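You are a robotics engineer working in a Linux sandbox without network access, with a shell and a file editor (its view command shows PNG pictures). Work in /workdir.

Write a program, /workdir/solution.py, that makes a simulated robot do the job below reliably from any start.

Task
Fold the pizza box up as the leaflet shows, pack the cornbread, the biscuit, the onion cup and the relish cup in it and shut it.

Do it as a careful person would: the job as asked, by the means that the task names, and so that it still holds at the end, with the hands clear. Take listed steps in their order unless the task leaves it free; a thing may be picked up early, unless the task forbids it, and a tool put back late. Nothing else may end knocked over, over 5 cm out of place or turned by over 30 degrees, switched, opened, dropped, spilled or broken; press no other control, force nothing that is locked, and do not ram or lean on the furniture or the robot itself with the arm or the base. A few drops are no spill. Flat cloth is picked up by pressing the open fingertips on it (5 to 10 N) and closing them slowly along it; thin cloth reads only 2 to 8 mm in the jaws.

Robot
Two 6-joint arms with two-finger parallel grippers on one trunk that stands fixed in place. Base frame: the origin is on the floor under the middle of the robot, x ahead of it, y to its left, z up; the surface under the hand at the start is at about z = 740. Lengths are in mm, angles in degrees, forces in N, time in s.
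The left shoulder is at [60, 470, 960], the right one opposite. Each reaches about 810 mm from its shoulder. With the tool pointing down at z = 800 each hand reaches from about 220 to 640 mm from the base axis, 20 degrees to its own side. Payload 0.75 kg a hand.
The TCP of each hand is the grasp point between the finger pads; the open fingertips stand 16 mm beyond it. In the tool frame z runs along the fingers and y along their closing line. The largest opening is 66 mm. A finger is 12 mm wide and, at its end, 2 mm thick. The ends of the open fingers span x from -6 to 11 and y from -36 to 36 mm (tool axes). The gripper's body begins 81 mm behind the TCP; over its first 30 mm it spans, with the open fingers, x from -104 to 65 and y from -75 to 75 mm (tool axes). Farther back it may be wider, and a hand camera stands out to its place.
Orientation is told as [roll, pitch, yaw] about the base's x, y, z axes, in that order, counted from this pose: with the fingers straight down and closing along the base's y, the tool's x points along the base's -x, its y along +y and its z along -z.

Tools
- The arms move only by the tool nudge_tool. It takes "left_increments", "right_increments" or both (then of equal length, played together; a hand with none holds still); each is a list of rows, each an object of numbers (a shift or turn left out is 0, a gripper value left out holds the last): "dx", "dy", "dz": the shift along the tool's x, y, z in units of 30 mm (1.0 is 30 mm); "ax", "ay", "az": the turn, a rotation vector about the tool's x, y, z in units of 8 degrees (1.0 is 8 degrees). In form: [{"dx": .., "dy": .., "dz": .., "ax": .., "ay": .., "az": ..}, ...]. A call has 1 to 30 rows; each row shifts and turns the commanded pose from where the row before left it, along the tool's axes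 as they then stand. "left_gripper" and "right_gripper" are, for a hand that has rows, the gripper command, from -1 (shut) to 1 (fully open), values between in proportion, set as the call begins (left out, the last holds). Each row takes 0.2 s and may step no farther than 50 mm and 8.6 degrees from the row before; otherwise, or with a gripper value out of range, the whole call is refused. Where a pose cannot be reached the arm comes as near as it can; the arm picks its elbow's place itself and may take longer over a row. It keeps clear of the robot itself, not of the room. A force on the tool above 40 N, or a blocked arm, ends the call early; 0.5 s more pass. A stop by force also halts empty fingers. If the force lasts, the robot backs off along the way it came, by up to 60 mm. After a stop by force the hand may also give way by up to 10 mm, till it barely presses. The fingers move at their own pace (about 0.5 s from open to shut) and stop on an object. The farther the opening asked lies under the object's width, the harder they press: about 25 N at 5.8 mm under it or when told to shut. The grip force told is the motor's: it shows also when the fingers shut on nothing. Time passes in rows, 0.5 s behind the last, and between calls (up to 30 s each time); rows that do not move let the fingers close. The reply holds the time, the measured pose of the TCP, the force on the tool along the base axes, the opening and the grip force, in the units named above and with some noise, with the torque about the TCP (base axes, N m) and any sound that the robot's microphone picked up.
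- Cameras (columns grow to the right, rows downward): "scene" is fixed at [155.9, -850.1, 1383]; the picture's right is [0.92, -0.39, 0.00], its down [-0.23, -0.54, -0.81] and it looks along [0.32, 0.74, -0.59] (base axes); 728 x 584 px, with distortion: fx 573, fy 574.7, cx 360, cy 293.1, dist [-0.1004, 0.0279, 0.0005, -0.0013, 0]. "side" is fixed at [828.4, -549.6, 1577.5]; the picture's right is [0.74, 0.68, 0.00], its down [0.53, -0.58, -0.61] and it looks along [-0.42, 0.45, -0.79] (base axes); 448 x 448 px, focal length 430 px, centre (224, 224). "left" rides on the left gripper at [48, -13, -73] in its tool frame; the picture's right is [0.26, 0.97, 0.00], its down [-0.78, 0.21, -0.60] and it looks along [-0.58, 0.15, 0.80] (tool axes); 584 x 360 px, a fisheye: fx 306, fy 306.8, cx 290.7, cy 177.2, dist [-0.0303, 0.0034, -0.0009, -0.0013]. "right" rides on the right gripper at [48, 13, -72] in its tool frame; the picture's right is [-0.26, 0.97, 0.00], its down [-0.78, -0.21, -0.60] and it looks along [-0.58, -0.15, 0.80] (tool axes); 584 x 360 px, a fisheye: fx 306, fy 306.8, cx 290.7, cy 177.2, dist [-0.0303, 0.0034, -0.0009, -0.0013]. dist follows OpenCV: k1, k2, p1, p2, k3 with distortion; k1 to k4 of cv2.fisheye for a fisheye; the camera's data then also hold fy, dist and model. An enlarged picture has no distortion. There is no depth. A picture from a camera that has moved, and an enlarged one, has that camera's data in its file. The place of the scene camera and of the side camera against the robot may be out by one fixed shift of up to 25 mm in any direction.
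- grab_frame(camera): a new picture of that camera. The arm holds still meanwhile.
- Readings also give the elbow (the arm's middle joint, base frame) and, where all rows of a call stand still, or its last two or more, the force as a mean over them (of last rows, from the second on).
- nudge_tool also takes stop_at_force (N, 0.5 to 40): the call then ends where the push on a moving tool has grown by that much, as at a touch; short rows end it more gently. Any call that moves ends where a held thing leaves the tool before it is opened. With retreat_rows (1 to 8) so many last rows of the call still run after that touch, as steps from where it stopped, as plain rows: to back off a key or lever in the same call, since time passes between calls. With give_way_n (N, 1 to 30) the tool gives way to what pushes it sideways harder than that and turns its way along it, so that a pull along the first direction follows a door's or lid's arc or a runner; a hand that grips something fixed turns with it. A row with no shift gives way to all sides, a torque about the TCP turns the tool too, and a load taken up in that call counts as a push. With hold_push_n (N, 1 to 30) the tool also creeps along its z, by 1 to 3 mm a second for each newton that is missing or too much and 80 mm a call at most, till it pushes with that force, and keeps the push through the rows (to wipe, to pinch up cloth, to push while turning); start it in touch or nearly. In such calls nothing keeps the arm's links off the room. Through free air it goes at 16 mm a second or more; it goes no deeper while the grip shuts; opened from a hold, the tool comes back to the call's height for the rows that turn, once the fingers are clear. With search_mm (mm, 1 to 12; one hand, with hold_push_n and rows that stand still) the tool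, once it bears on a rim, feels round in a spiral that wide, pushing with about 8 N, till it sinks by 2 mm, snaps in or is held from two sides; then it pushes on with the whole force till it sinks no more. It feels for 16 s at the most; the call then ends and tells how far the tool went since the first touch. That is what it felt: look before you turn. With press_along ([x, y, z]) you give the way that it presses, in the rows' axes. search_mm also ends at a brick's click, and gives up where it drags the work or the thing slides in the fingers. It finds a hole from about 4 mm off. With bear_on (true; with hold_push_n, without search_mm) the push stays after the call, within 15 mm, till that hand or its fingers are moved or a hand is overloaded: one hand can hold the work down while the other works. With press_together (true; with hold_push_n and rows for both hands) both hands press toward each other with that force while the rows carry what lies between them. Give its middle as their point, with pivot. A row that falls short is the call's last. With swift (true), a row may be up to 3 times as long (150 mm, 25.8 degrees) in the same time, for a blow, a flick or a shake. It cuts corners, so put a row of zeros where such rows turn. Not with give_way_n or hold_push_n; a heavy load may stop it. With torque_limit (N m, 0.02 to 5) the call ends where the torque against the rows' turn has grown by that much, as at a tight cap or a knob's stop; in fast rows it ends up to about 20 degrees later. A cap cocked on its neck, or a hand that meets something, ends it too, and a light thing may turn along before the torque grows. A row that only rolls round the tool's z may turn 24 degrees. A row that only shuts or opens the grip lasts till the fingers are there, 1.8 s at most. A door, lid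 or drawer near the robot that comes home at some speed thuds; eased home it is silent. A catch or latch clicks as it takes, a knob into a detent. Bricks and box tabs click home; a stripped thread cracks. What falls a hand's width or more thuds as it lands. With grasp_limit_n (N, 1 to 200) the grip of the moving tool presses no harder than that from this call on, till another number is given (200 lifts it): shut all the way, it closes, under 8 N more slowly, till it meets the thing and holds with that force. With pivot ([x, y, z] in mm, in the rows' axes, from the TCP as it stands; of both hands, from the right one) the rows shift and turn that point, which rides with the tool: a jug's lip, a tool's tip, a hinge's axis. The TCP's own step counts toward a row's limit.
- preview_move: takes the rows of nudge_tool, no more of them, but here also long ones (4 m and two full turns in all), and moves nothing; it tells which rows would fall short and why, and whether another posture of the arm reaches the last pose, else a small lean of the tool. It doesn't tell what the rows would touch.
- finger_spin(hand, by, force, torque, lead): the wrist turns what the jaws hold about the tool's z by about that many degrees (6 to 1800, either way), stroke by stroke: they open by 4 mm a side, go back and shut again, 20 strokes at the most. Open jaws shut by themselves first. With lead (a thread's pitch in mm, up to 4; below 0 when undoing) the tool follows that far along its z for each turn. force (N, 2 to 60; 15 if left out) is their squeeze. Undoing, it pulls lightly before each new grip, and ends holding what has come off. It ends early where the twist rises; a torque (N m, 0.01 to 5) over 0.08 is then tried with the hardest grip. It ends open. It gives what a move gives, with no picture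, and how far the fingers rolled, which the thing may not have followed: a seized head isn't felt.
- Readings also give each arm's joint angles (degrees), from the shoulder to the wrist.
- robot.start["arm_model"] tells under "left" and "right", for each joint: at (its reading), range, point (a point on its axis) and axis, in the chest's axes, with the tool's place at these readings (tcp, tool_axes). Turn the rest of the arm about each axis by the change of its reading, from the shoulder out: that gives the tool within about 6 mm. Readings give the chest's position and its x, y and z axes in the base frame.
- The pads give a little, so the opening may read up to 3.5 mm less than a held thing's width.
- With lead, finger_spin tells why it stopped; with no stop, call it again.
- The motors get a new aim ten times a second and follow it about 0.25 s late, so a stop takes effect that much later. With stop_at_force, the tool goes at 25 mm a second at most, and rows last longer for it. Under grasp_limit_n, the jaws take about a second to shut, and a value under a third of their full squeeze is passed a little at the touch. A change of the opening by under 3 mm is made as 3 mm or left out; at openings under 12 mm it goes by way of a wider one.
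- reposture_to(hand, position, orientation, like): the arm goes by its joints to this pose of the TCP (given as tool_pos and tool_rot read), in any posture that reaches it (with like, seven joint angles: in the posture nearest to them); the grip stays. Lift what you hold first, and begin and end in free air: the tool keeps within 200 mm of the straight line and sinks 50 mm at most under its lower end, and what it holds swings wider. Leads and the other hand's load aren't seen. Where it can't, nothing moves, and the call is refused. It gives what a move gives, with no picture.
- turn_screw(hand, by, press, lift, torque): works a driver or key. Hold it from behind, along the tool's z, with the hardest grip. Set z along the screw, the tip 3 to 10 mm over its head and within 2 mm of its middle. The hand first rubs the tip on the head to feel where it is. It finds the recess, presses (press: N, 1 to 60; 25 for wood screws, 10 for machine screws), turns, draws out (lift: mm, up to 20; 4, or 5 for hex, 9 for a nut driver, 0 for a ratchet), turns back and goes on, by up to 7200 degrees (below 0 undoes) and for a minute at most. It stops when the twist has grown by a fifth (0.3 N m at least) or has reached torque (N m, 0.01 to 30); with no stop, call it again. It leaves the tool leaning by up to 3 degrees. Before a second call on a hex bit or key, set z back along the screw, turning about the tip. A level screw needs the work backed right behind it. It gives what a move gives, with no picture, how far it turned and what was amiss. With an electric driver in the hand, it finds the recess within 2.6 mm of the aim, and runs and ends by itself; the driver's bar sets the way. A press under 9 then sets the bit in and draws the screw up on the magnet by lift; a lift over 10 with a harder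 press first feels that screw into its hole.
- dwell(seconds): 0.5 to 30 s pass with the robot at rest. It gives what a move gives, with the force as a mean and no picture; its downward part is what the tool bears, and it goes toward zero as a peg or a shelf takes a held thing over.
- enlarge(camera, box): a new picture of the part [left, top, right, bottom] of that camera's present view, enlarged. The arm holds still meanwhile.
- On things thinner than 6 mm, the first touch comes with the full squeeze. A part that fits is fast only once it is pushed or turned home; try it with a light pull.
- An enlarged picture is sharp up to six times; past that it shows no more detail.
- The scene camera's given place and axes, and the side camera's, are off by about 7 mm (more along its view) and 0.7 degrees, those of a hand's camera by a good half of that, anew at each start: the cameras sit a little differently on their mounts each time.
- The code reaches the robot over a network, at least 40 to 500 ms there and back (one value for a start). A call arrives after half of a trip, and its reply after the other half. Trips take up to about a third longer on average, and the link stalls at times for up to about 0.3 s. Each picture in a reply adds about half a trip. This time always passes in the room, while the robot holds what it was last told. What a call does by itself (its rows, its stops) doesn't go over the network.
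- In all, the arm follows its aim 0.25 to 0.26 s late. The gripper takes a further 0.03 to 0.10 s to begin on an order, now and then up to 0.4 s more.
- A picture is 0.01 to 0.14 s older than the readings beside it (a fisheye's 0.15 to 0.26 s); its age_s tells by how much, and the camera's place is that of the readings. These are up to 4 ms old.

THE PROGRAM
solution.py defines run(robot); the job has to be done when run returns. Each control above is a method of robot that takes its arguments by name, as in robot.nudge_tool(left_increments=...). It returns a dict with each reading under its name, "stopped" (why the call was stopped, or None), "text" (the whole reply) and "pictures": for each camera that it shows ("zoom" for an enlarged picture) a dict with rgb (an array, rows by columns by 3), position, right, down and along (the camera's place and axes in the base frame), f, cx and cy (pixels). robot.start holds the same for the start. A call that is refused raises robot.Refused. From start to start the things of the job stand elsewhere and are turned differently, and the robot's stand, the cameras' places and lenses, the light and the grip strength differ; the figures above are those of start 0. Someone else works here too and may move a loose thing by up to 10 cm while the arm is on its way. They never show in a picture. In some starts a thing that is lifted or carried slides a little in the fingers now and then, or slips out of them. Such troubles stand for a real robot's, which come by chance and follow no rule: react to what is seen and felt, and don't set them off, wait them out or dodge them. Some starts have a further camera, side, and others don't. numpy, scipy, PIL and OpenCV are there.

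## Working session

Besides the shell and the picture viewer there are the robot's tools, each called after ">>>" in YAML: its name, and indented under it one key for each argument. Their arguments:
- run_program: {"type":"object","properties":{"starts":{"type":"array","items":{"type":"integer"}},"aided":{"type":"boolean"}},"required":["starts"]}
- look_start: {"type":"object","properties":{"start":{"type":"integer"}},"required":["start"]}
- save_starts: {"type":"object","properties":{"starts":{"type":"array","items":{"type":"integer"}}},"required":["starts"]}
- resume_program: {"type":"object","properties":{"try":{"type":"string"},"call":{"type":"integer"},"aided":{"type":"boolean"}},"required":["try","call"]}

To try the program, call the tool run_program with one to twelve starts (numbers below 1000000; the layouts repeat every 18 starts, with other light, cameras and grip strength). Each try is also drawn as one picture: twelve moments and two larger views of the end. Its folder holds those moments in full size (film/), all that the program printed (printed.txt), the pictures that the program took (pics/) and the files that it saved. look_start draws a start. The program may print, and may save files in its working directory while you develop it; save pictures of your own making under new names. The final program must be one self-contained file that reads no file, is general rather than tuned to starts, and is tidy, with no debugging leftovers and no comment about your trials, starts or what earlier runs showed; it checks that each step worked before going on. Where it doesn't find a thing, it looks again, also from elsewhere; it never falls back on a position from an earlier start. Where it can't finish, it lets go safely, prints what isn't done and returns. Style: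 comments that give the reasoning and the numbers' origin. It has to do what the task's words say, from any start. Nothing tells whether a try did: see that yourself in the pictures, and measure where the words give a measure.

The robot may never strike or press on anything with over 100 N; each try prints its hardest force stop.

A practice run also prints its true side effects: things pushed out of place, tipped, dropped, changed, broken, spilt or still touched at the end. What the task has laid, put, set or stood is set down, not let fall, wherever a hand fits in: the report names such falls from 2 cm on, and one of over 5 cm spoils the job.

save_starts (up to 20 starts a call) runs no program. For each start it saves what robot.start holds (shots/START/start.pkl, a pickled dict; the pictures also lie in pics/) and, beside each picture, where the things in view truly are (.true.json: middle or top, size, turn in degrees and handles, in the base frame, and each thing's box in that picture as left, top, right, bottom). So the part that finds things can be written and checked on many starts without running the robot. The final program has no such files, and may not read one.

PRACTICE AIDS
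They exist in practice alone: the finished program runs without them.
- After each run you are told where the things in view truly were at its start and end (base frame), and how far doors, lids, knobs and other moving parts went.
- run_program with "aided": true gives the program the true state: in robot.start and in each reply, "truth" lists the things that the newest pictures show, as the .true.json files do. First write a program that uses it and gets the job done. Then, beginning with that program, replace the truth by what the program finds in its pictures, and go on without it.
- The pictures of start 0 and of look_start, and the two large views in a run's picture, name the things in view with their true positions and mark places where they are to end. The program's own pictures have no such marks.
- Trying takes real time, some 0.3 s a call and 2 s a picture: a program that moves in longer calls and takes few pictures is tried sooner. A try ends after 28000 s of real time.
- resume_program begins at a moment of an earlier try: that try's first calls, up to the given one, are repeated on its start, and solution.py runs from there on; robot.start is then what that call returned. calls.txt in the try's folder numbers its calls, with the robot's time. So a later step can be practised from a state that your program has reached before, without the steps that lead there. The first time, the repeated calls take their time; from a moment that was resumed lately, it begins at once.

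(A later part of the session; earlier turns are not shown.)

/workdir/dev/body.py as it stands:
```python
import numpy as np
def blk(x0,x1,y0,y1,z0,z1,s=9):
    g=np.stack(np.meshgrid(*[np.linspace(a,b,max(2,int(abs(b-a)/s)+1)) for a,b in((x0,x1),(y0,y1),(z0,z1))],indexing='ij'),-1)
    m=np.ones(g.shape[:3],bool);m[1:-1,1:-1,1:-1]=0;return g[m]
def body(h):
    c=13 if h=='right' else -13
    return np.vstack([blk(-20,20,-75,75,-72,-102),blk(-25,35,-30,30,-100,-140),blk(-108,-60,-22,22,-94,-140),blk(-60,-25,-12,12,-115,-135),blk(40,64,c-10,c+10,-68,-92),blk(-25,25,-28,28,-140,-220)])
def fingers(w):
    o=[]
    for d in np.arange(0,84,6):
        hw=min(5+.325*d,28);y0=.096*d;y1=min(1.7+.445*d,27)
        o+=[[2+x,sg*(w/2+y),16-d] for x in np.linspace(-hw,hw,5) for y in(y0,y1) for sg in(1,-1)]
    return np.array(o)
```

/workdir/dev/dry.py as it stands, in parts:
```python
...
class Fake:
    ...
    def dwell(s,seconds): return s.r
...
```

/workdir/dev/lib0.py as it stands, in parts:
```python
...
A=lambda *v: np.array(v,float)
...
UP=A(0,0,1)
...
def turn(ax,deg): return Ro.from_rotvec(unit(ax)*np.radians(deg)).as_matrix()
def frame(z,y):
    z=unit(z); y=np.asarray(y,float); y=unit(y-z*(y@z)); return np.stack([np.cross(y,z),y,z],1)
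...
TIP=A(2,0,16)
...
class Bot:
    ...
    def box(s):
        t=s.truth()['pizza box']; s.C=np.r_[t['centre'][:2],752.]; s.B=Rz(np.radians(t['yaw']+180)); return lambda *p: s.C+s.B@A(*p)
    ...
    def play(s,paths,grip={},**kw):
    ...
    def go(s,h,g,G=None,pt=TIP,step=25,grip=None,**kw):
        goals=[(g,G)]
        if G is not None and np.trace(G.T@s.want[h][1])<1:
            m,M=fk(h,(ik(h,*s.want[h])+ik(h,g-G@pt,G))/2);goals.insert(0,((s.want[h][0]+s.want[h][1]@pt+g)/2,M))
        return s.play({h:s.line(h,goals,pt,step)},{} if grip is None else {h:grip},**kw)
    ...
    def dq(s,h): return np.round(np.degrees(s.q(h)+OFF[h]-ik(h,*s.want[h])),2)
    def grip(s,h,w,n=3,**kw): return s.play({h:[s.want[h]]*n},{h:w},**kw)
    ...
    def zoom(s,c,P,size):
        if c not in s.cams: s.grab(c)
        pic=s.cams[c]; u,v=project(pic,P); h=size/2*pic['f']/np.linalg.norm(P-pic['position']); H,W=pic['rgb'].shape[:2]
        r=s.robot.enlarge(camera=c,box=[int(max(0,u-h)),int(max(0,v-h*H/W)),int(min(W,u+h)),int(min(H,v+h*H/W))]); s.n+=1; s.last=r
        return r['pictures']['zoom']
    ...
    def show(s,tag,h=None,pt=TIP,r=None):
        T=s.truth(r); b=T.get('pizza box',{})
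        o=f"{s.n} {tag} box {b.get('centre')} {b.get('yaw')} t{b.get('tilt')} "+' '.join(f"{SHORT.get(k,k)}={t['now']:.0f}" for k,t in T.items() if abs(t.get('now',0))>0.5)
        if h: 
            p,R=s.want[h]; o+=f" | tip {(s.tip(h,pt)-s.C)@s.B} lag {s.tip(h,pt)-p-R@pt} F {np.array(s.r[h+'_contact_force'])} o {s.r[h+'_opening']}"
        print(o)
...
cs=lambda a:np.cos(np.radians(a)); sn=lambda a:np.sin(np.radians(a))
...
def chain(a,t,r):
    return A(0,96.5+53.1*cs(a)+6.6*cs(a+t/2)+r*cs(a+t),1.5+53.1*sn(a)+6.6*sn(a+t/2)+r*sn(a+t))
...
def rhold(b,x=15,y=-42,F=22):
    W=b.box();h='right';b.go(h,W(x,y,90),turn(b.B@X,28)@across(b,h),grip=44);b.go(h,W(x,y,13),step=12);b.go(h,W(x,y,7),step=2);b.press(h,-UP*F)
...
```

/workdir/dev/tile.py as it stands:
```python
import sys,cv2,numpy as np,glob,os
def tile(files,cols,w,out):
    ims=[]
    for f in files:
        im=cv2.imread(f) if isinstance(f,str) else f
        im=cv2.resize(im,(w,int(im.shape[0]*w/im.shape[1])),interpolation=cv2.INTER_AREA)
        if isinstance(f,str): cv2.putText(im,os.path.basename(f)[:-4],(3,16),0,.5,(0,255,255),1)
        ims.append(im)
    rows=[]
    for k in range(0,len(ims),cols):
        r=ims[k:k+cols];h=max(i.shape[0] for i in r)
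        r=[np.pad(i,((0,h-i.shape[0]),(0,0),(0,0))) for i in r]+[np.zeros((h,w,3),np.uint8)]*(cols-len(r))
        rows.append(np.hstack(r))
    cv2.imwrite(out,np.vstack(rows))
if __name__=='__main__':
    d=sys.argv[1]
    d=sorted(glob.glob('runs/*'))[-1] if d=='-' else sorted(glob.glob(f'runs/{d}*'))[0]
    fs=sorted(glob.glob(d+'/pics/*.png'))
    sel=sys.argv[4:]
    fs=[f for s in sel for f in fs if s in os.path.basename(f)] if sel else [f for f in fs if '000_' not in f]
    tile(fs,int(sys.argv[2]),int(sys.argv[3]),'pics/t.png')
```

```bash
cd /workdir && cat dev/lib0.py
```

```text
import numpy as np, cv2, pickle
from scipy.spatial.transform import Rotation as Ro
A=lambda *v: np.array(v,float)
R0=np.diag([-1.,1,-1])
UP=A(0,0,1)
def rot(r): return Ro.from_euler('xyz',r,degrees=True).as_matrix()@R0
def unit(v): v=np.asarray(v,float); return v/np.linalg.norm(v)
def turn(ax,deg): return Ro.from_rotvec(unit(ax)*np.radians(deg)).as_matrix()
def frame(z,y):
    z=unit(z); y=np.asarray(y,float); y=unit(y-z*(y@z)); return np.stack([np.cross(y,z),y,z],1)
SH={'left':A(60,470,960),'right':A(60,-470,960)}
L1,L2,L3=305.9,300.,199.7
LO=np.radians([-175,-104+11.2,2-11.2+0,-175,-105,-175]);HI=np.radians([175,70+11.2,178,175,126,175])
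def Rz(a): c,s=np.cos(a),np.sin(a); return np.array([[c,-s,0],[s,c,0],[0,0,1]])
def Ry(a): c,s=np.cos(a),np.sin(a); return np.array([[c,0,s],[0,1,0],[-s,0,c]])
def fk(side,q):
    R=Rz(q[0])@Ry(q[1]); p=SH[side]+R[:,2]*L1
    R=R@Ry(q[2]); p=p+R[:,2]*L2
    R=R@Rz(q[3])@Ry(q[4])@Rz(q[5])
    return p+R[:,2]*L3,R
def ik(side,p,R):
    w=p-R[:,2]*L3-SH[side]; d=np.linalg.norm(w)
    c=(d*d-L1*L1-L2*L2)/(2*L1*L2)
    e=np.arccos(np.clip(c,-1,1))
    a=np.arctan2(w[1],w[0]); s=np.arctan2(np.hypot(w[0],w[1]),w[2])-np.arctan2(L2*np.sin(e),L1+L2*np.cos(e))
    M=(Rz(a)@Ry(s+e)).T@R
    return A(a,s,e,np.arctan2(M[1,2],M[0,2]),np.arccos(np.clip(M[2,2],-1,1)),np.arctan2(M[2,1],-M[2,0]))
def project(pic,P):
    P=np.asarray(P,float); R=np.array([pic['right'],pic['down'],pic['along']],float)
    q=(P-np.asarray(pic['position'],float))@R.T
    z=np.maximum(q[...,2],1e-6); x=q[...,0]/z; y=q[...,1]/z
    d=pic.get('dist')
    if d is not None and pic.get('model')=='fisheye':
        r=np.hypot(q[...,0],q[...,1])+1e-9; t=np.arctan2(r,q[...,2]); t2=t*t
        td=t*(1+t2*(d[0]+t2*(d[1]+t2*(d[2]+t2*d[3])))); x=q[...,0]/r*td; y=q[...,1]/r*td
    elif d is not None:
        r2=x*x+y*y; k=1+r2*(d[0]+r2*(d[1]+r2*d[4]))
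        x,y=x*k+2*d[2]*x*y+d[3]*(r2+2*x*x),y*k+d[2]*(r2+2*y*y)+2*d[3]*x*y
    return np.stack([pic['f']*x+pic['cx'],pic.get('fy',pic['f'])*y+pic['cy']],-1)
def sag(side,q,F=None,at=None):
    R=Rz(q[0]);ax=[UP,R[:,1]];pt=[SH[side],SH[side]];R=R@Ry(q[1]);p=SH[side]+R[:,2]*L1;ax.append(R[:,1]);pt.append(p);el=p
    R=R@Ry(q[2]);p=p+R[:,2]*L2;ax.append(R[:,2]);pt.append(p);R=R@Rz(q[3]);ax.append(R[:,1]);pt.append(p);R=R@Ry(q[4]);ax.append(R[:,2]);pt.append(p);R=R@Rz(q[5])
    ms=[(1,.8,(SH[side]+el)/2),(2,.75,(el+p)/2),(5,.8,p+R@A(-6,0,100))]
    tau=np.array([sum(m*9.81e-3*ax[j]@np.cross(c-pt[j],-UP) for k,m,c in ms if k>=j) for j in range(6)])
    if F is not None: return np.cross(ax,at-np.array(pt))@F/1000/KP
    return np.radians(tau*[0,.12,.17,.5,.5,0])
KP=A(150,265,227,20,45,10)
FRIC=np.radians([.12,.65,.5,.12,.1,.25])
OFF={'left':np.radians([-0.8,0.4,-0.9,2.2,0.7,-1.7]),'right':np.radians([0.4,-0.3,0.3,-0.8,-0.7,-0.8])}
TIP=A(2,0,16)
def FING(sg,w=66): return A(2,sg*(w/2+1),16)
np.set_printoptions(precision=1,suppress=True,linewidth=200)
SHORT={'right side':'ns','left side':'fs','right front ear':'nfe','left front ear':'ffe','right back ear':'nbe','left back ear':'fbe','front wall':'fw','wall top':'wt','inner wall':'iw','back wall':'bw','lid':'lid','right lid wing':'nw','left lid wing':'fwg','lid flap':'lf'}
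class Bot:
    def __init__(s,robot,cmd=None):
        s.robot=robot; s.r=robot.start; s.log=[]; s.cams=dict(robot.start.get('pictures',{})); s.n=0
        s.cmd={h:fk(h,s.q(h)-sag(h,s.q(h))) for h in SH}; s.want={h:s.pose(h) for h in SH}; s.lead={h:np.zeros(6) for h in SH}; s.force={h:(np.zeros(3),TIP) for h in SH}
    def q(s,h): return ik(h,np.array(s.r[h+'_tool_pos']),rot(s.r[h+'_tool_rot']))
    def pose(s,h): return fk(h,s.q(h)+OFF[h])
    def aim(s,h,g,G,F=None,pt=TIP):
        if F is not None: s.force[h]=(F,pt)
        q=ik(h,g,G); dq=q-ik(h,*s.want[h]); s.want[h]=(g,G)
        if q[2]<.15 or q[1]>1.40 or q[4]>2.18 or q[4]<.1 or abs(q[5])>3: print('  LIMIT',h,np.degrees(q))
        s.lead[h]=np.clip(s.lead[h]+dq*4,-FRIC,FRIC)
        return fk(h,q-OFF[h]-sag(h,q)+s.lead[h]+sag(h,q,s.force[h][0],g+G@s.force[h][1]))
    def box(s):
        t=s.truth()['pizza box']; s.C=np.r_[t['centre'][:2],752.]; s.B=Rz(np.radians(t['yaw']+180)); return lambda *p: s.C+s.B@A(*p)
    def tip(s,h,pt=TIP): p,R=s.pose(h); return p+R@pt
    def line(s,h,goals,pt=TIP,step=25,ang=6):
        p,R=s.want[h]; p=p+R@pt; out=[]
        for g,G in goals:
            G=R if G is None else G; g=np.asarray(g,float)
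            v=Ro.from_matrix(R.T@G).as_rotvec()
            n=int(max(1,np.ceil(np.linalg.norm(g-p)/step),np.ceil(np.degrees(np.linalg.norm(v))/ang)))
            for k in range(1,n+1):
                Rk=R@Ro.from_rotvec(v*k/n).as_matrix(); out.append((p+(g-p)*k/n-Rk@pt,Rk))
            p,R=g,G
        return out
    def play(s,paths,grip={},**kw):
        n=max(len(v) for v in paths.values())
        for k0 in range(0,n,30):
            args=dict(kw)
            for h,path in paths.items():
                rows=[]; p,R=s.cmd[h]
                for k in range(k0,min(n,k0+30)):
                    g,G=s.aim(h,*path[min(k,len(path)-1)])
                    d=R.T@(g-p)/30; a=np.degrees(Ro.from_matrix(R.T@G).as_rotvec())/8
                    rows.append(dict(zip(('dx','dy','dz','ax','ay','az'),map(float,np.r_[d,a])))); p,R=g,G
                s.cmd[h]=(p,R); args[h+'_increments']=rows
                if h in grip: args[h+'_gripper']=float(np.clip(grip[h]/33-1,-1,1))
            s.r=s.robot.nudge_tool(**args); s.n+=1
            s.log.append(dict(n=s.n,paths={h:v[k0:k0+30] for h,v in paths.items()},cmd=dict(s.cmd),st=pickle.dumps((s.cmd,s.want,s.lead,s.force)),r={k:v for k,v in s.r.items() if k!='pictures'}))
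            ex=[l for l in s.r['text'].split('\n') if not l.startswith(('clock','left_','right_','chest','stop')) and 'allow a turn' not in l]
            if s.r['stopped'] or ex or 'sound' in s.r: print('  !!',s.n,s.r['stopped'],ex,s.r.get('sound'))
            if s.r['stopped'] and 'left the tool' in s.r['stopped']:
                k=k0+int(s.r['stopped'].split('row ')[1].split()[0])-1
                for h in SH: s.cmd[h]=(np.array(s.r[h+'_tool_pos']),rot(s.r[h+'_tool_rot']))
                return s.play({h:(paths[h][k:] or paths[h][-1:]) if h in paths else [s.want[h]] for h in SH},grip,**kw)
            if s.r['stopped'] or any('out of reach' in l for l in ex): raise RuntimeError('stopped')
        return s.r
    def go(s,h,g,G=None,pt=TIP,step=25,grip=None,**kw):
        goals=[(g,G)]
        if G is not None and np.trace(G.T@s.want[h][1])<1:
            m,M=fk(h,(ik(h,*s.want[h])+ik(h,g-G@pt,G))/2);goals.insert(0,((s.want[h][0]+s.want[h][1]@pt+g)/2,M))
        return s.play({h:s.line(h,goals,pt,step)},{} if grip is None else {h:grip},**kw)
    def press(s,h,F,pt=TIP,n=4):
        F0=s.force[h][0]; return s.play({h:[s.want[h]+(F0+(F-F0)*(k+1)/n,pt) for k in range(n)]})
    def dq(s,h): return np.round(np.degrees(s.q(h)+OFF[h]-ik(h,*s.want[h])),2)
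    def grip(s,h,w,n=3,**kw): return s.play({h:[s.want[h]]*n},{h:w},**kw)
    def grab(s,c):
        r=s.robot.grab_frame(camera=c); s.n+=1; s.cams[c]=r['pictures'][c]; s.last=r
        s.log.append(dict(n=s.n,pic=c,r={k:v for k,v in s.r.items() if k!='pictures'},truth=r.get('truth')))
        return r['pictures'][c]
    def zoom(s,c,P,size):
        if c not in s.cams: s.grab(c)
        pic=s.cams[c]; u,v=project(pic,P); h=size/2*pic['f']/np.linalg.norm(P-pic['position']); H,W=pic['rgb'].shape[:2]
        r=s.robot.enlarge(camera=c,box=[int(max(0,u-h)),int(max(0,v-h*H/W)),int(min(W,u+h)),int(min(H,v+h*H/W))]); s.n+=1; s.last=r
        return r['pictures']['zoom']
    def truth(s,r=None):
        return {t['name'].replace('pizza box ',''):t for t in (r or s.r).get('truth',[])}
    def show(s,tag,h=None,pt=TIP,r=None):
        T=s.truth(r); b=T.get('pizza box',{})
        o=f"{s.n} {tag} box {b.get('centre')} {b.get('yaw')} t{b.get('tilt')} "+' '.join(f"{SHORT.get(k,k)}={t['now']:.0f}" for k,t in T.items() if abs(t.get('now',0))>0.5)
        if h: 
            p,R=s.want[h]; o+=f" | tip {(s.tip(h,pt)-s.C)@s.B} lag {s.tip(h,pt)-p-R@pt} F {np.array(s.r[h+'_contact_force'])} o {s.r[h+'_opening']}"
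        print(o)
    def end(s):
        pickle.dump(s.log,open('log.pkl','wb')); print('\n'*3000)
def run(robot):
    import traceback
    global BOT
    BOT=b=Bot(robot)
    if 'STATE' in globals(): b.cmd,b.want,b.lead,b.force=pickle.loads(STATE); b.n=CALL
    try: main(b)
    except RuntimeError: b.show('abort'); b.grab('side'); b.grab('scene')
    except Exception: traceback.print_exc(); print(traceback.format_exc())
    b.end()
def radial(h,P,tilt):
    d=unit((P-SH[h])*[1,1,0]);t=np.radians(tilt);return frame(d*np.sin(t)-UP*np.cos(t),np.cross(UP,d))
cs=lambda a:np.cos(np.radians(a)); sn=lambda a:np.sin(np.radians(a))

def hold(b,x,y,F=16,tilt=30,h='left',w=66,az=None):
    W=b.box();P=W(x,y,3)
    b.go(h,P+UP*70,radial(h,P if az is None else SH[h]+A(cs(az),sn(az),0),tilt),grip=w)
    b.go(h,P+UP*10,step=12);b.go(h,P+UP*4,step=2);b.press(h,-UP*F)
def unhold(b,up=40,h='left'):
    b.press(h,0*UP);p,R=b.want[h];b.go(h,p+R@TIP+UP*up)
def dwell(b,t):
    while t>0: b.r=b.robot.dwell(seconds=min(t,30));b.n+=1;t-=30
X,Y=A(1,0,0),A(0,1,0)
def okq(h,P,R,pt):
    q=np.degrees(ik(h,P-R@pt,R));return q[1]<77 and q[2]>22 and 12<q[4]<122 and abs(q[5])<170 and abs(q[3])<170
def lean(h,Ps,R,pt,axis=X,a0=0):
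    for a in sorted(range(-56,57,2),key=lambda a:abs(a-a0)):
        Q=turn(axis,a)@R
        if all(okq(h,P,Q,pt) for P in Ps): return Q
    print('NO LEAN',h,Ps);raise RuntimeError
def across(b,h): return frame(-UP,b.B@X*(1 if h=='left' else -1))
def fing(R,d,w=66,back=0): return A(2,np.sign(R[:,1]@d)*(w/2+.096*back),16-back)
def xlean(b,h,Ps,r,pt,a0=0):
    T=turn(b.B@Y,-r);return lean(h,Ps,T@across(b,h),pt,T@b.B@X,a0)
def settle(b,h,pt,n=2,lim=12):
    p,R=b.want[h];g=p+R@pt;c=g.copy()
    for k in range(n):
        c+=g-b.tip(h,pt);c=g+(c-g)*min(1,lim/np.linalg.norm(c-g));b.go(h,c,pt=pt,step=3)
def park(b,h,z=150):
    p,R=b.want[h];t=p+R@TIP;t[2]=max(t[2],752+z);P=A(330,230 if h=='left' else -430,752+z+40)
    b.play({h:b.line(h,[(t,None),(P,radial(h,P,0))],step=35,ang=7)})

def drag(b,h,x,y,goal,n=3):
    W=b.box();P=W(x,y,4);b.go(h,P+UP*80,frame(-UP,Y) if h=='right' else radial(h,P,25),grip=66);b.go(h,P,step=10);b.press(h,-UP*10)
    for k in range(n):
        d=np.r_[goal-np.array(b.truth()['pizza box']['centre'][:2]),0]
        if np.linalg.norm(d)<3: break
        p,R=b.want[h];b.go(h,p+R@TIP+d*1.15,step=6);b.show('drag',h)
    unhold(b,60,h)
def roll(b):
    W=b.box();h='right';L='left';y=65;f=fing(across(b,L),-X)
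    u=lambda a:A(-cs(a),0,sn(a))
    def arc(t):
        k=min(1,t/25);return W(*(A(91.5,y,1.5)+183*u(t)+(43.5-12*k)*u(1.18*t)+(8.5-7*k)*u(1.18*t-90)))
    G=lambda t:xlean(b,L,[arc(t)],np.interp(t,[4,12],[13,25]),f,np.interp(t,[0,62],[-18,-26]))
    b.go(h,W(102,-50,60),frame(A(-sn(10),0,-cs(10)),b.B@Y));b.go(h,W(102,-50,10),step=12);b.go(h,W(102,-50,4),step=2);b.press(h,-UP*18);W=b.box()
    b.go(L,W(-153,y,60),G(0),f);b.go(L,W(-153,y,-5),pt=f,step=10);b.go(L,W(-135,y,-6),pt=f,step=5);b.show('under',L,f)
    b.play({L:b.line(L,[(arc(t),G(t)) for t in np.r_[1:6,6:55:2]],f,10)});b.show('rolled',L,f)
    p,R=b.want[L];g=p+R@f
    for w in (44,22,0): b.play({L:b.line(L,[(g,None)],fing(R,-X,w),4)},{L:w})
    dwell(b,2);b.show('pinched',L)
    b.press(h,0*UP);b.go(h,W(135,-50,50),step=8);b.go(h,W(130,-150,130));b.show('unpinned',L)
    b.go(L,W(-91.5,y,38),xlean(b,L,[W(-91.5,y,38)],0,TIP,-20),step=12);dwell(b,2);b.show('down',L)
    b.go(L,W(-113,y,32),xlean(b,L,[W(-113,y,32)],25,TIP,-20),step=8);b.grip(L,66);b.go(L,W(-113,y+40,120));b.show('free')
    W=b.box();b.go(h,W(0,-143,80),across(b,h));b.go(h,W(0,-143,4),step=8);b.press(h,-UP*8);dwell(b,3);unhold(b,90,h);b.show('flat');b.grab('side')
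def side(b,s,a0):
    h='right';y=-62;yt=14 if s<0 else 3;W=b.box()
    G=lambda a,t=0:turn(b.B@Y,s*(90-a))@turn(b.B@X,t)@across(b,h)
    at=lambda a,r=31:W(s*(91.5+r*cs(a)),y,1.5+r*sn(a))
    f=fing(G(90),s*X,66,22);P=at(a0,53.5)+s*b.B@X*17;P[2]=max(P[2],752+25)
    b.go(h,P+UP*70,G(80,yt),f,grip=66)
    hold(b,-s*10,70,18,38);W=b.box()
    b.go(h,P,pt=f,step=8);b.show('astride',h,f)
    b.play({h:b.line(h,[(at(a,53.5),G(max(a,80),yt)) for a in np.linspace(a0,93,12)],f,6)});b.show('upright',h,f)
    for w in (44,22,0): b.go(h,at(90),G(90,yt),fing(G(90),s*X,w),4,w)
    b.show('pinch',h);unhold(b,30);b.go('left',W(-20,130,100))
    b.play({h:b.line(h,[(at(a),G(a,yt)) for a in range(95,141,5)])});dwell(b,3);b.show('over',h);print(b.dq(h))
    b.play({h:b.line(h,[(at(a),G(a,yt)) for a in range(134,79,-6)])});b.grip(h,50);b.go(h,at(80)+UP*70);b.show('set',h)
def ear(b,s,e,ang):
    W=b.box();h='right';d0=-1 if e*s>0 else 1
    def at(a):
        d=b.B@A(-s*sn(a),e*cs(a),0)
        return W(s*94,e*93,30+5*min(1,a/7)+2*sn(a))+42*d,frame(-UP,np.cross(UP,d*e*d0))
    P,R=at(0)
    b.go(h,P+UP*55,R,grip=40);b.go(h,P,step=10);b.grip(h,0);b.show('pinch',h)
    b.play({h:b.line(h,[at(a) for a in np.linspace(0,70,11)[1:]],ang=8)});b.show('ear half',h)
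    b.play({h:b.line(h,[at(a) for a in np.linspace(70,ang,13)[1:]],ang=8)});dwell(b,3);b.show('ear',h);print(b.dq(h),b.r['right_torque'])
    b.play({h:b.line(h,[at(a) for a in np.linspace(ang,85,10)[1:]],ang=8)});b.grip(h,30);b.go(h,at(85)[0]+UP*55);b.show('ear set')
def chain(a,t,r):
    return A(0,96.5+53.1*cs(a)+6.6*cs(a+t/2)+r*cs(a+t),1.5+53.1*sn(a)+6.6*sn(a+t/2)+r*sn(a+t))
def front1(b,goal=A(385,-120)):
    W=b.box();h='right';L='left';C0,B0=b.C,b.B
    P=A(-91.5-31*cs(80),15,1.5+31*sn(80));R=turn(Y,-10)@frame(-UP,-X)
    b.go(h,W(*P)+UP*70,B0@R,grip=40);b.go(h,W(*P),step=10);b.grip(h,0);b.show('pinch',h)
    def pose(k,m):
        T=turn(X,14*k)@turn(Y,-3*k);o=A(0,-96,0);B=Ro.from_rotvec(Ro.from_matrix(B0).as_rotvec()*(1-m)).as_matrix();C=C0+(np.r_[goal,752]-C0)*m
        return C+B@(o+T@(P-o)+UP*20*k),B@T@R
    b.play({h:b.line(h,[pose(1,0),pose(1,1)],step=8)});b.show('lifted',h);b.zoom('scene',W(0,150,40),400);print(b.truth(b.last).get('inner wall'))
    b.C=np.r_[goal,752];b.B=np.eye(3);W=lambda *p:b.C+A(*p)
    G=lambda t,l=0:turn(X,-t)@turn(Y,-l)@frame(-UP,Y)
    b.go(L,W(0,250,115),G(60),grip=66);b.go(L,W(0,180,78),step=8);b.grip(L,0);b.show('took',L);b.zoom('scene',W(0,150,40),400)
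    b.play({h:b.line(h,[pose(k,1) for k in np.linspace(1,0,11)[1:]]),L:b.line(L,[(W(0,180,78)*k+(1-k)*W(*chain(28,21,30)),G(60*k+41*(1-k))) for k in np.linspace(1,0,11)[1:]])});b.show('lowered',L)
    b.grip(h,40);b.go(h,pose(0,1)[0]+UP*60);b.show('let go',L)
def rhold(b,x=15,y=-42,F=22):
    W=b.box();h='right';b.go(h,W(x,y,90),turn(b.B@X,28)@across(b,h),grip=44);b.go(h,W(x,y,13),step=12);b.go(h,W(x,y,7),step=2);b.press(h,-UP*F)
def front2(b):
    L='left';rhold(b);W=b.box()
    G=lambda t:b.B@turn(X,-t)@turn(Y,-np.interp(t,[0,30],[23,0]))@frame(-UP,Y)
    def to(tag,*way):
        b.play({L:b.line(L,[(W(*chain(a,t,30)),G(90-a-t)) for a,t in way],step=6)});b.show(tag,L)
    to('lean',(35,10));to('up',*[(a,3) for a in range(43,89,5)]);dwell(b,3)
    to('back',*[(a,91-a) for a in range(83,27,-5)]);to('crease',(20,80),(12,96),(5,112));dwell(b,3);b.zoom('side',W(0,100,40),300);b.show('z',r=b.last);print(b.dq(L))
    to('rest',(12,85),(25,62),(40,57),(55,57),(40,55));b.grip(L,30);b.go(L,W(*chain(40,55,80)));b.show('set',L)
def front3(b):
    L='left';W=b.box();b.grab('side');T=b.truth(b.last);a0=T['front wall']['now'];t0=T['inner wall']['now']+1;x=-48;r=43
    G=lambda t:b.B@turn(X,-t)@turn(Y,-np.interp(t,[0,25],[29,0]))@frame(-UP,Y)
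    f=lambda w=58:fing(G(0),-Y,w)
    def at(a,t,o=2.5):
        k=np.interp(t,[55,140,180],[1,10,60]);return W(x,96.5+53.1*cs(a)+6.6*cs(a+k)+r*cs(a+t)+o*sn(a+t),1.5+53.1*sn(a)+6.6*sn(a+k)+r*sn(a+t)-o*cs(a+t))
    b.go(L,at(a0,t0,15)+UP*40,G(32),f(),grip=58);b.go(L,at(a0,t0,15),pt=f(),step=10)
    def to(tag,p,q,n=8,w=48):
        b.play({L:[(at(a,t)-G(g)@f(max(w,9)),G(g),A(0,fy,fz),f(w)) for a,t,g,fy,fz in np.linspace(p,q,n+1)[1:]]},{L:w});b.show(tag,L,f(w))
    K=[(a0,t0,32,0,0),(84,80,5,-3,-1),(81,102,0,2,-7),(78,122,0,3,-8),(85,140,0,3,-7),(89,152,0,2,-5),(90,165,0,0,-4),(90,180,0,0,-4)]
    for k,(n,w) in enumerate(((20,58),(8,58),(8,58),(8,48),(6,36),(6,22),(4,0))):
        to('p%d'%k,K[k],K[k+1],n,w)
        if k==2:
            for j in range(12):
                dwell(b,8)
                if b.tip(L,f())[2]<752+52: break
            b.show('sunk',L,f())
    for j in range(8):
        dwell(b,4);b.show('wait',L)
        if b.r['left_opening']<10: break
def front4(b):
    W=b.box();L='left';h='right'
    unhold(b,75,h)
    R=turn(b.B@X,40)@across(b,h);f=A(2+5+.325*14,0,2)
    b.go(h,W(68,20,90),R,f,grip=10);b.go(h,W(68,90,80),pt=f,step=10);b.go(h,W(68,90,60),pt=f,step=3);b.show('on',h,f)
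    for F in (8,14,19,23): b.press(h,-A(0,.3,.95)*F,f);dwell(b,2);b.show('F%d'%F,h,f);print(b.r.get('sound'))
    b.grip(L,10);b.show('ease',L);dwell(b,2);b.show('ease',h,f);print(b.r.get('sound'))
    b.zoom('side',W(0,100,40),300)
    unhold(b,30,h);b.show('off',h);b.go(h,W(68,-40,110))
    b.press(L,0*UP);b.grip(L,30);b.go(L,W(-68,95,90));b.show('free',L);b.zoom('side',W(0,100,40),300)
def chord(b,O,d,yv,th,d0=55,tag='',F1=11):
    """O point on crease (board level), d inward direction"""
    h='right';R=frame(-UP,yv);ax=np.cross(UP,d);G=lambda t:turn(ax,t)@R;f=lambda w:fing(R,d,w)
    P=O+d*d0+UP*5;T=48;F=-UP*8
    we=(d0*sn(th)+2.5*cs(th)+1.5)/sn(T+180-th);k=d0/55
    b.go(h,P+UP*80,G(0),f(66),grip=66);b.go(h,P+UP*6,G(4),f(66),10);b.go(h,P,None,f(66),2);b.press(h,F,f(66));b.show(tag+' down',h,f(66))
    b.go(h,P,G(32),f(66));b.show(tag+' tilt',h,f(66))
    ws=np.linspace(62,we,9)
    for w in ws:
        t=np.interp(w,[48*k,64*k],[T,35]);Fw=F+(F1*(-UP)-F)*np.interp(w,[we,50*k],[1,0])
        b.play({h:[(P-G(t)@f(w),G(t),Fw,f(w))]*2},{h:w})
        b.show(tag+' w%d'%w,h,f(b.r['right_opening']))
    dwell(b,7);b.show(tag+' max',h,f(b.r['right_opening']));b.zoom('side',P,250)
    for w in ws[-2::-1]:
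        t=np.interp(w,[48*k,64*k],[T,35]);b.play({h:[(P-G(t)@f(w),G(t),F,f(w))]*2},{h:w})
    b.go(h,P,G(4),f(66),grip=66);b.press(h,0*UP);b.go(h,P+UP*80-d*10,None,f(66));b.show(tag+' set')
```

```bash
cd /workdir && cat dev/build.py dev/e10.py dev/e9.py dev/p.sh dev/last.py; sh dev/p.sh | tail -40; ls runs/038_start0 runs/038_start0/pics; python3 dev/last.py 2 2 700 zoom
```

```text
import sys,glob,pickle
s=open('/workdir/dev/lib0.py').read()+open(f'/workdir/dev/{sys.argv[1]}.py').read()
if len(sys.argv)>2:
    L=pickle.load(open(glob.glob(f'/workdir/runs/{sys.argv[2]}*/log.pkl')[0],'rb'));c=int(sys.argv[3])
    s+='\nCALL=%d\nSTATE=%r\n'%(c,[l for l in L if 'st' in l and l['n']<=c][-1]['st'])
open('/workdir/solution.py','w').write(s)
def main(b):
    front3(b);front4(b)
def main(b):
    b.box();park(b,'left')
    side(b,1,26);side(b,-1,46)
    b.grab('side')
    hold(b,66,194,az=-72,w=34,tilt=37,F=22)
    ear(b,-1,-1,150);ear(b,1,-1,150);ear(b,-1,1,145)
    park(b,'right',80);unhold(b,40);hold(b,-45,185)
    ear(b,1,1,145)
    park(b,'right');unhold(b,100);park(b,'left');W=b.box()
    b.zoom('side',W(0,0,20),420)
d=$(ls -d /workdir/runs/* | tail -1); grep -v '^$' $d/printed.txt
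import glob,sys;sys.path.insert(0,'/workdir/dev')
from tile import tile
d=sorted(glob.glob('/workdir/runs/*'))[-1]
n=int(sys.argv[1]);f=sorted(glob.glob(d+'/pics/*%s.png'%(sys.argv[4] if len(sys.argv)>4 else '')))[-n:]
tile(f,int(sys.argv[2]),int(sys.argv[3]),'/workdir/pics/t.png')
157 p0 box [384.0, -122.0, 753.0] 179.0 t0 iw=84 nfe=86 wt=6 fbe=84 fw=78 bw=4 nbe=85 fs=77 ns=78 | tip [-48.   59.8  75.1] lag [-0.1 -1.8 -0. ] F [-3.5 11.7  1.9] o 57.8
158 p1 box [384.0, -122.0, 753.0] 179.0 t0 nfe=89 iw=90 wt=7 fbe=84 fw=79 bw=4 nbe=85 fs=78 ns=78 | tip [-47.6  59.2  69.1] lag [ 0.4 -2.9  8.3] F [-1.2  2.6 13. ] o 58.7
159 p2 box [384.0, -122.0, 753.0] 179.0 t0 nfe=92 iw=92 wt=7 fw=81 fbe=84 bw=4 nbe=85 fs=79 ns=79 | tip [-47.3  56.9  65.3] lag [ 0.5 -9.8 17.6] F [  5.1 -16.6  19.7] o 59.6
161 sunk box [383.0, -121.0, 753.0] 179.0 t0 nfe=89 wt=7 iw=117 fw=82 fbe=84 bw=4 nbe=85 fs=88 ns=88 | tip [-50.1  64.6  46.3] lag [-2.1 -2.1 -1.4] F [  4.8 -10.9   7.9] o 59.7
162 p3 box [383.0, -120.0, 753.0] 179.0 t0 nfe=90 fw=90 iw=138 wt=14 fbe=84 bw=4 nbe=85 fs=90 ns=90 | tip [-52.7  73.6  25.3] lag [-4.6  5.3 -7.1] F [ 1.1 -5.8  7.4] o 48.4
163 p4 box [383.0, -120.0, 753.0] 179.0 t0 nfe=90 iw=137 fw=90 wt=18 fbe=84 bw=4 nbe=85 fs=90 ns=90 | tip [-53.5  73.8  20. ] lag [-5.4  2.2 -4.3] F [ 1.  -5.4  6.7] o 37.0
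164 p5 box [383.0, -120.0, 753.0] 179.0 t0 nfe=90 iw=134 fw=90 wt=23 fbe=84 bw=4 nbe=85 ns=90 fs=90 | tip [-54.2  76.6  19.7] lag [-6.3 -1.9  1.1] F [  1.8 -10.2   3.7] o 23.3
165 p6 box [383.0, -120.0, 753.0] 179.0 t0 nfe=90 iw=131 fw=90 wt=35 fbe=84 bw=4 nbe=85 fs=90 ns=90 | tip [-53.8  90.3  19.5] lag [-5.8 -2.4  4.6] F [ 1.1 -9.2  7.5] o 17.1
166 wait box [383.0, -120.0, 753.0] 179.0 t0 nfe=90 iw=122 fw=91 wt=56 fbe=84 bw=4 nbe=85 fs=90 ns=90 | tip [-53.1  94.2  18.2] lag [-5.1  1.5  3.3] F [-1.8 -3.   7.6] o 8.8
171 on box [383.0, -121.0, 753.0] 179.0 t0 nfe=90 ffe=90 iw=120 fw=90 wt=59 ns=90 fs=90 nbe=85 fbe=84 | tip [66.1 90.2 60. ] lag [-1.9  0.2 -0. ] F [-3.9 -2.5  5.8] o 9.9
173 F8 box [383.0, -121.0, 753.0] 178.0 t0 nfe=90 ffe=90 iw=120 fw=90 wt=59 ns=90 fs=90 nbe=85 fbe=84 | tip [66.2 91.3 58.6] lag [-1.7  1.3 -1.4] F [-2.7  0.6 12.2] o 9.8
None
175 F14 box [383.0, -122.0, 753.0] 178.0 t0 nfe=90 ffe=90 iw=120 fw=90 wt=59 ns=90 fs=90 nbe=85 fbe=84 | tip [66.  90.8 58.7] lag [-2.   0.8 -1.3] F [ 2.2  6.1 17.4] o 9.3
None
177 F19 box [383.0, -122.0, 753.0] 178.0 t0 nfe=90 ffe=90 iw=120 fw=90 wt=60 ns=90 fs=90 nbe=85 fbe=84 | tip [65.8 90.7 58.8] lag [-2.2  0.8 -1.2] F [ 5.5 10.1 21.4] o 9.2
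None
179 F23 box [382.0, -122.0, 753.0] 178.0 t0 nfe=90 ffe=90 iw=120 fw=90 wt=60 ns=90 fs=90 nbe=85 fbe=84 | tip [65.7 90.4 58.8] lag [-2.3  0.4 -1.2] F [ 2.2  9.6 26.1] o 9.0
None
180 ease box [382.0, -122.0, 753.0] 178.0 t0 nfe=90 ffe=90 iw=120 fw=90 wt=58 ns=90 fs=90 nbe=85 fbe=84 | tip [-52.   90.6  18.1] lag [-5.  -0.1  3.2] F [ 2.1 -4.4 -0.5] o 10.0
181 ease box [382.0, -123.0, 753.0] 178.0 t0 nfe=90 ffe=90 iw=120 fw=90 wt=58 ns=90 fs=90 nbe=85 fbe=84 | tip [65.7 90.3 59. ] lag [-2.3  0.3 -1. ] F [ 1.7  8.4 25.5] o 9.1
None
184 off box [382.0, -123.0, 753.0] 178.0 t0 nfe=90 iw=120 fw=90 wt=58 ffe=90 ns=90 fs=90 nbe=85 fbe=84 | tip [ 65.1 107.9  78.5] lag [-2.9  1.6 -6.9] F [-1.4 -0.5 -4.6] o 9.9
188 free box [368.0, -98.0, 789.0] 178.0 t13 nfe=89 iw=108 fw=88 wt=42 fs=88 fbe=84 ns=88 ffe=89 bw=9 | tip [-67.6  99.   83.5] lag [ 0.5  4.  -6.5] F [ 3.2 -9.6 -4.3] o 28.3
runs/038_start0:
calls.txt
film
film.png
log.pkl
pics
printed.txt
solution.py

runs/038_start0/pics:
195_side.json
195_side.png
226_zoom.json
226_zoom.png
233_zoom.json
233_zoom.png
```

View /workdir/pics/t.png

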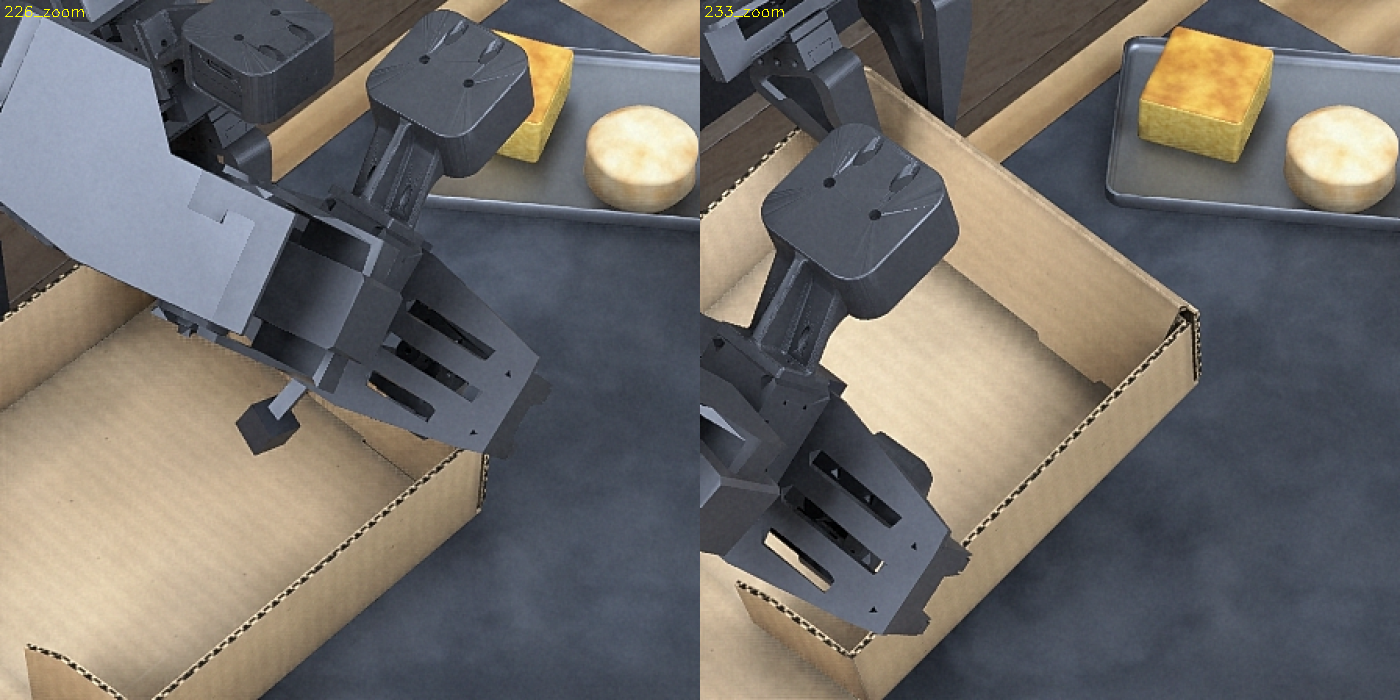

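```bash
cd /workdir && grep -v '^$' runs/028_start0/printed.txt | head -20
cat > dev/e10.py <<'E'
def front2(b):
    L='left';rhold(b,F=24);W=b.box()
    G=lambda t:b.B@turn(X,-t)@turn(Y,-np.interp(t,[0,30],[23,0]))@frame(-UP,Y)
    def to(tag,p,q,n=6):
        b.play({L:[(W(*chain(a,t,30))-G(90-a-t)@TIP,G(90-a-t),-F*b.B@A(0,cs(a),sn(a)),TIP) for a,t,F in np.linspace(p,q,n+1)[1:]]});b.show(tag,L)
    K=[(28,21,0),(31,28,6),(34,40,15),(37,58,15),(34,83,12),(20,97,10),(8,110,8)]
    for k in range(len(K)-1): to('c%d'%k,K[k],K[k+1])
    dwell(b,5);b.zoom('side',W(0,100,40),300);b.show('z',r=b.last);print(b.dq(L))
    K=[K[-1],(12,85,0),(25,66,0),(40,62,0),(57,60,0),(40,58,0)]
    for k in range(len(K)-1): to('r%d'%k,K[k],K[k+1])
    b.grip(L,30);b.go(L,W(*chain(40,58,80)));b.show('set',L)
def main(b):
    b.box();front2(b)
E
python3 dev/build.py e10 027 138; grep -n "resume\|STATE\|argv" dev/dry.py | head
```

```text
143 lean box [383.0, -121.0, 753.0] 179.0 t0 iw=9 wt=10 fbe=84 bw=4 fw=27 nbe=85 fs=79 ffe=83 nfe=83 | tip [  2.2 170.3  54.4] lag [ 2.2  4.  -3. ] F [1.5 0.8 2.9] o 2.0
144 up box [383.0, -122.0, 753.0] 179.0 t0 iw=4 wt=5 fbe=84 bw=4 fw=82 nbe=85 fs=78 nfe=88 ffe=88 | tip [  2.4 101.9  94. ] lag [2.5 4.  2.8] F [-5.5 13.3  2.9] o 2.0
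146 back box [383.0, -122.0, 753.0] 179.0 t0 iw=42 wt=14 fw=33 fbe=84 bw=4 nbe=85 nfe=83 fs=78 ffe=83 | tip [  3.  145.   68.6] lag [ 3.  -1.3  6.5] F [ 5.7 -9.5  1.1] o 2.1
147 crease box [383.0, -122.0, 753.0] 179.0 t0 iw=96 wt=11 fw=10 fbe=84 nfe=83 bw=4 ffe=83 nbe=85 fs=78 | tip [  2.1 139.8  41.9] lag [2.1 0.8 3.3] F [-7.  15.   5.8] o 2.0
150 z box [383.0, -122.0, 753.0] 179.0 t0 iw=96 wt=10 fw=10 fbe=84 nfe=83 bw=4 ffe=83 nbe=85 fs=78
[ 0.2 -0.4  0.2  0.2 -0.  -0.1]
151 rest box [383.0, -122.0, 753.0] 179.0 t0 iw=60 wt=2 fw=34 fbe=84 bw=4 nfe=83 nbe=85 ffe=83 fs=78 | tip [  2.2 141.3  67.7] lag [ 2.2  4.2 -3.9] F [  8.4 -12.7  -3. ] o 1.9
153 set box [384.0, -122.0, 753.0] 179.0 t0 fbe=84 iw=55 bw=4 nbe=85 fs=78 wt=1 ns=78 fw=29 nfe=83 | tip [  1.6 136.9 117.8] lag [ 1.7  4.1 -3.7] F [ 0.   0.  -4.7] o 29.9
157 p1 box [384.0, -122.0, 753.0] 179.0 t0 wt=5 iw=77 fw=70 fbe=84 bw=4 ffe=84 nfe=84 nbe=85 fs=78 | tip [ 3.8 86.9 78.1] lag [ 3.8  3.6 -0.7] F [-5.6 10.6  2. ] o 65.7
158 p2 box [384.0, -122.0, 753.0] 179.0 t0 wt=7 iw=86 fw=85 fbe=84 bw=4 ffe=96 nfe=93 nbe=85 fs=78 | tip [ 4.4 63.8 67.1] lag [4.5 2.  4.7] F [-5.9 12.8  3.1] o 65.7
159 p3 box [384.0, -122.0, 753.0] 179.0 t0 wt=8 iw=85 fw=93 fbe=84 bw=4 ffe=108 nfe=105 nbe=85 fs=80 | tip [ 4.8 55.5 61.2] lag [ 4.6 -8.4 22.7] F [ 2.1 -4.6 16.4] o 65.6
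161 close box [384.0, -122.0, 753.0] 179.0 t0 fw=82 iw=66 wt=4 ffe=88 nfe=88 fbe=84 bw=4 nbe=85 fs=80 | tip [ 5.3 75.7 26.4] lag [5.4 3.6 0.4] F [-6.6 14.6  3.1] o 55.9
162 close box [384.0, -122.0, 753.0] 179.0 t0 fw=80 wt=4 iw=73 nfe=87 ffe=87 fbe=84 bw=4 nbe=85 fs=79 | tip [ 2.7 81.6 19.6] lag [ 2.8  4.5 -4.4] F [  8.5 -15.5  -3.1] o 45.9
163 close box [384.0, -122.0, 753.0] 179.0 t0 fw=80 wt=3 iw=73 nfe=87 ffe=87 fbe=84 bw=4 nbe=85 fs=79 | tip [ 2.7 84.4 19.3] lag [ 2.8  3.4 -1.7] F [  7.5 -14.4   1.1] o 39.5
164 close box [384.0, -122.0, 753.0] 179.0 t0 fw=76 wt=4 iw=75 nfe=86 ffe=86 fbe=84 bw=4 nbe=85 fs=79 | tip [ 3.  88.3 18.6] lag [3.  3.2 1.6] F [  6.1 -12.8   0.5] o 38.5
165 close box [384.0, -122.0, 753.0] 179.0 t0 fw=73 wt=4 iw=78 nfe=85 ffe=85 fbe=84 bw=4 nbe=85 fs=79 | tip [ 2.8 90.9 17.8] lag [2.9 1.9 3.8] F [  5.8 -11.5   0.6] o 38.4
166 close box [384.0, -122.0, 753.0] 179.0 t0 fw=69 wt=5 iw=82 nfe=84 ffe=84 fbe=84 bw=4 nbe=85 fs=79 | tip [ 2.8 95.1 16.3] lag [2.9 2.1 3.3] F [  7.2 -11.3   1.1] o 38.4
167 close box [384.0, -122.0, 753.0] 179.0 t0 fw=66 wt=5 iw=84 nfe=84 ffe=84 fbe=84 bw=4 nbe=85 fs=79 | tip [ 2.9 98.1 15.2] lag [2.9 2.5 2.2] F [  6.4 -12.    0.3] o 38.4
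168 z box [384.0, -122.0, 753.0] 179.0 t0 fw=66 wt=5 iw=84 nfe=83 ffe=83 fbe=84 bw=4 nbe=85 fs=79
  !! 170 stopped in row 4 (left hand): the held thing left the tool; the commanded pose is now the measured one [] None
3:n=sys.argv[1] if len(sys.argv)>1 else '0'
12:        if len(sys.argv)>2:
14:                if t['name']=='pizza box': t['centre'][:2]=map(float,sys.argv[2:4])
17:        if 'STATE' in g: s.c=pickle.loads(g['STATE'])[0]
```

>>> resume_program:
  try: "027_start0"
  call: 138
  aided: true

```text
start 0: the program ran to its end; ended at 329 s after 19 calls; force stops 1, the hardest at 45 N; side effects: pz box is still touched; pz box inner is still touched; picture: runs/039_start0/film.png
truly, at the start (base frame, mm): pizza box middle [452.0, -150.0, 753.0], turned -179.0 degrees; cornbread middle [334.0, 158.0, 770.0], turned -68.0 degrees; pizza box inside top [452.0, -151.0, 755.0], turned -179.0 degrees; biscuit middle [406.0, 170.0, 769.0], turned 103.0 degrees; onion cup middle [490.0, 164.0, 766.0], turned 91.0 degrees; relish cup middle [569.0, 165.0, 766.0], turned 91.0 degrees; sheet pan middle [435.0, 220.0, 757.0], turned 126.0 degrees; pizza box right side middle [334.0, -151.0, 753.0], turned to 0.0 degrees (shut 90.0, open 0.0); pizza box right front ear middle [333.0, -29.0, 753.0], turned to -0.0 degrees (shut 90.0, open 0.0); black packing board middle [453.0, -171.0, 746.0], turned -89.0 degrees; pizza box front wall middle [451.0, -26.0, 753.0], turned to -0.0 degrees (shut 90.0, open 0.0); pizza box right back ear middle [336.0, -274.0, 753.0], turned to 0.0 degrees (shut 90.0, open 0.0); pizza box inner wall middle [450.0, 33.0, 753.0], turned to 0.0 degrees (shut 90.0, open 0.0); pizza box wall top middle [451.0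, 3.0, 753.0], turned to -0.0 degrees (shut 90.0, open 0.0); pizza box back wall middle [454.0, -273.0, 753.0], turned to -0.0 degrees (shut 90.0, open 0.0); pizza box left side middle [570.0, -148.0, 753.0], turned to 0.0 degrees (shut 90.0, open 0.0)
truly, at the end (base frame, mm): pizza box middle [382.0, -121.0, 760.0], turned 180.0 degrees; cornbread middle [334.0, 159.0, 770.0], turned -68.0 degrees; pizza box inside top [382.0, -122.0, 761.0], turned 180.0 degrees; biscuit middle [406.0, 170.0, 769.0], turned 103.0 degrees; onion cup middle [490.0, 164.0, 766.0], turned 91.0 degrees; relish cup middle [569.0, 165.0, 766.0], turned 91.0 degrees; pizza box inner wall middle [383.0, 3.0, 830.0], turned to 4.1 degrees (shut 90.0, open 0.0); pizza box wall top middle [383.0, 15.0, 803.0], turned to 70.5 degrees (shut 90.0, open 0.0); black packing board middle [452.0, -171.0, 746.0], turned -89.0 degrees; pizza box front wall middle [383.0, -4.0, 783.0], turned to 36.7 degrees (shut 90.0, open 0.0); pizza box left back ear middle [450.0, -219.0, 785.0], turned to 83.5 degrees (shut 90.0, open 0.0); pizza box back wall middle [381.0, -244.0, 754.0], turned to 4.8 degrees (shut 90.0, open 0.0); pizza box right front ear middle [315.0, -26.0, 797.0], turned to 83.2 degrees (shut 90.0, open 0.0); pizza box left front ear middle [451.0, -26.0, 797.0], turned to 82.7 degrees (shut 90.0, open 0.0); pizza box right back ear middle [314.0, -218.0, 785.0], turned to 85.0 degrees (shut 90.0, open 0.0); pizza box left side middle [479.0, -123.0, 786.0], turned to 79.0 degrees (shut 90.0, open 0.0)
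truly, parts that move: pizza box right side turns from 90 (shut) to 0 (open) degrees: 0 at the start, 0 to 138.4 on the way, 79.2 at the end; pizza box right front ear turns from 90 (shut) to 0 (open) degrees: -0 at the start, -5.6 to 146.1 on the way, 83.2 at the end; pizza box front wall turns from 90 (shut) to 0 (open) degrees: -0 at the start, -6 to 36.9 on the way, 36.7 at the end; pizza box right back ear turns from 90 (shut) to 0 (open) degrees: 0 at the start, -5.7 to 149.8 on the way, 85 at the end; pizza box inner wall turns from 90 (shut) to 0 (open) degrees: 0 at the start, 0 to 14.6 on the way, 4.1 at the end; pizza box wall top turns from 90 (shut) to 0 (open) degrees: -0 at the start, -0.1 to 104.3 on the way, 70.5 at the end; pizza box back wall turns from 90 (shut) to 0 (open) degrees: -0 at the start, -0 to 22.3 on the way, 4.8 at the end; pizza box left side turns from 90 (shut) to 0 (open) degrees: 0 at the start, 0 to 138.4 on the way, 79 at the end
```

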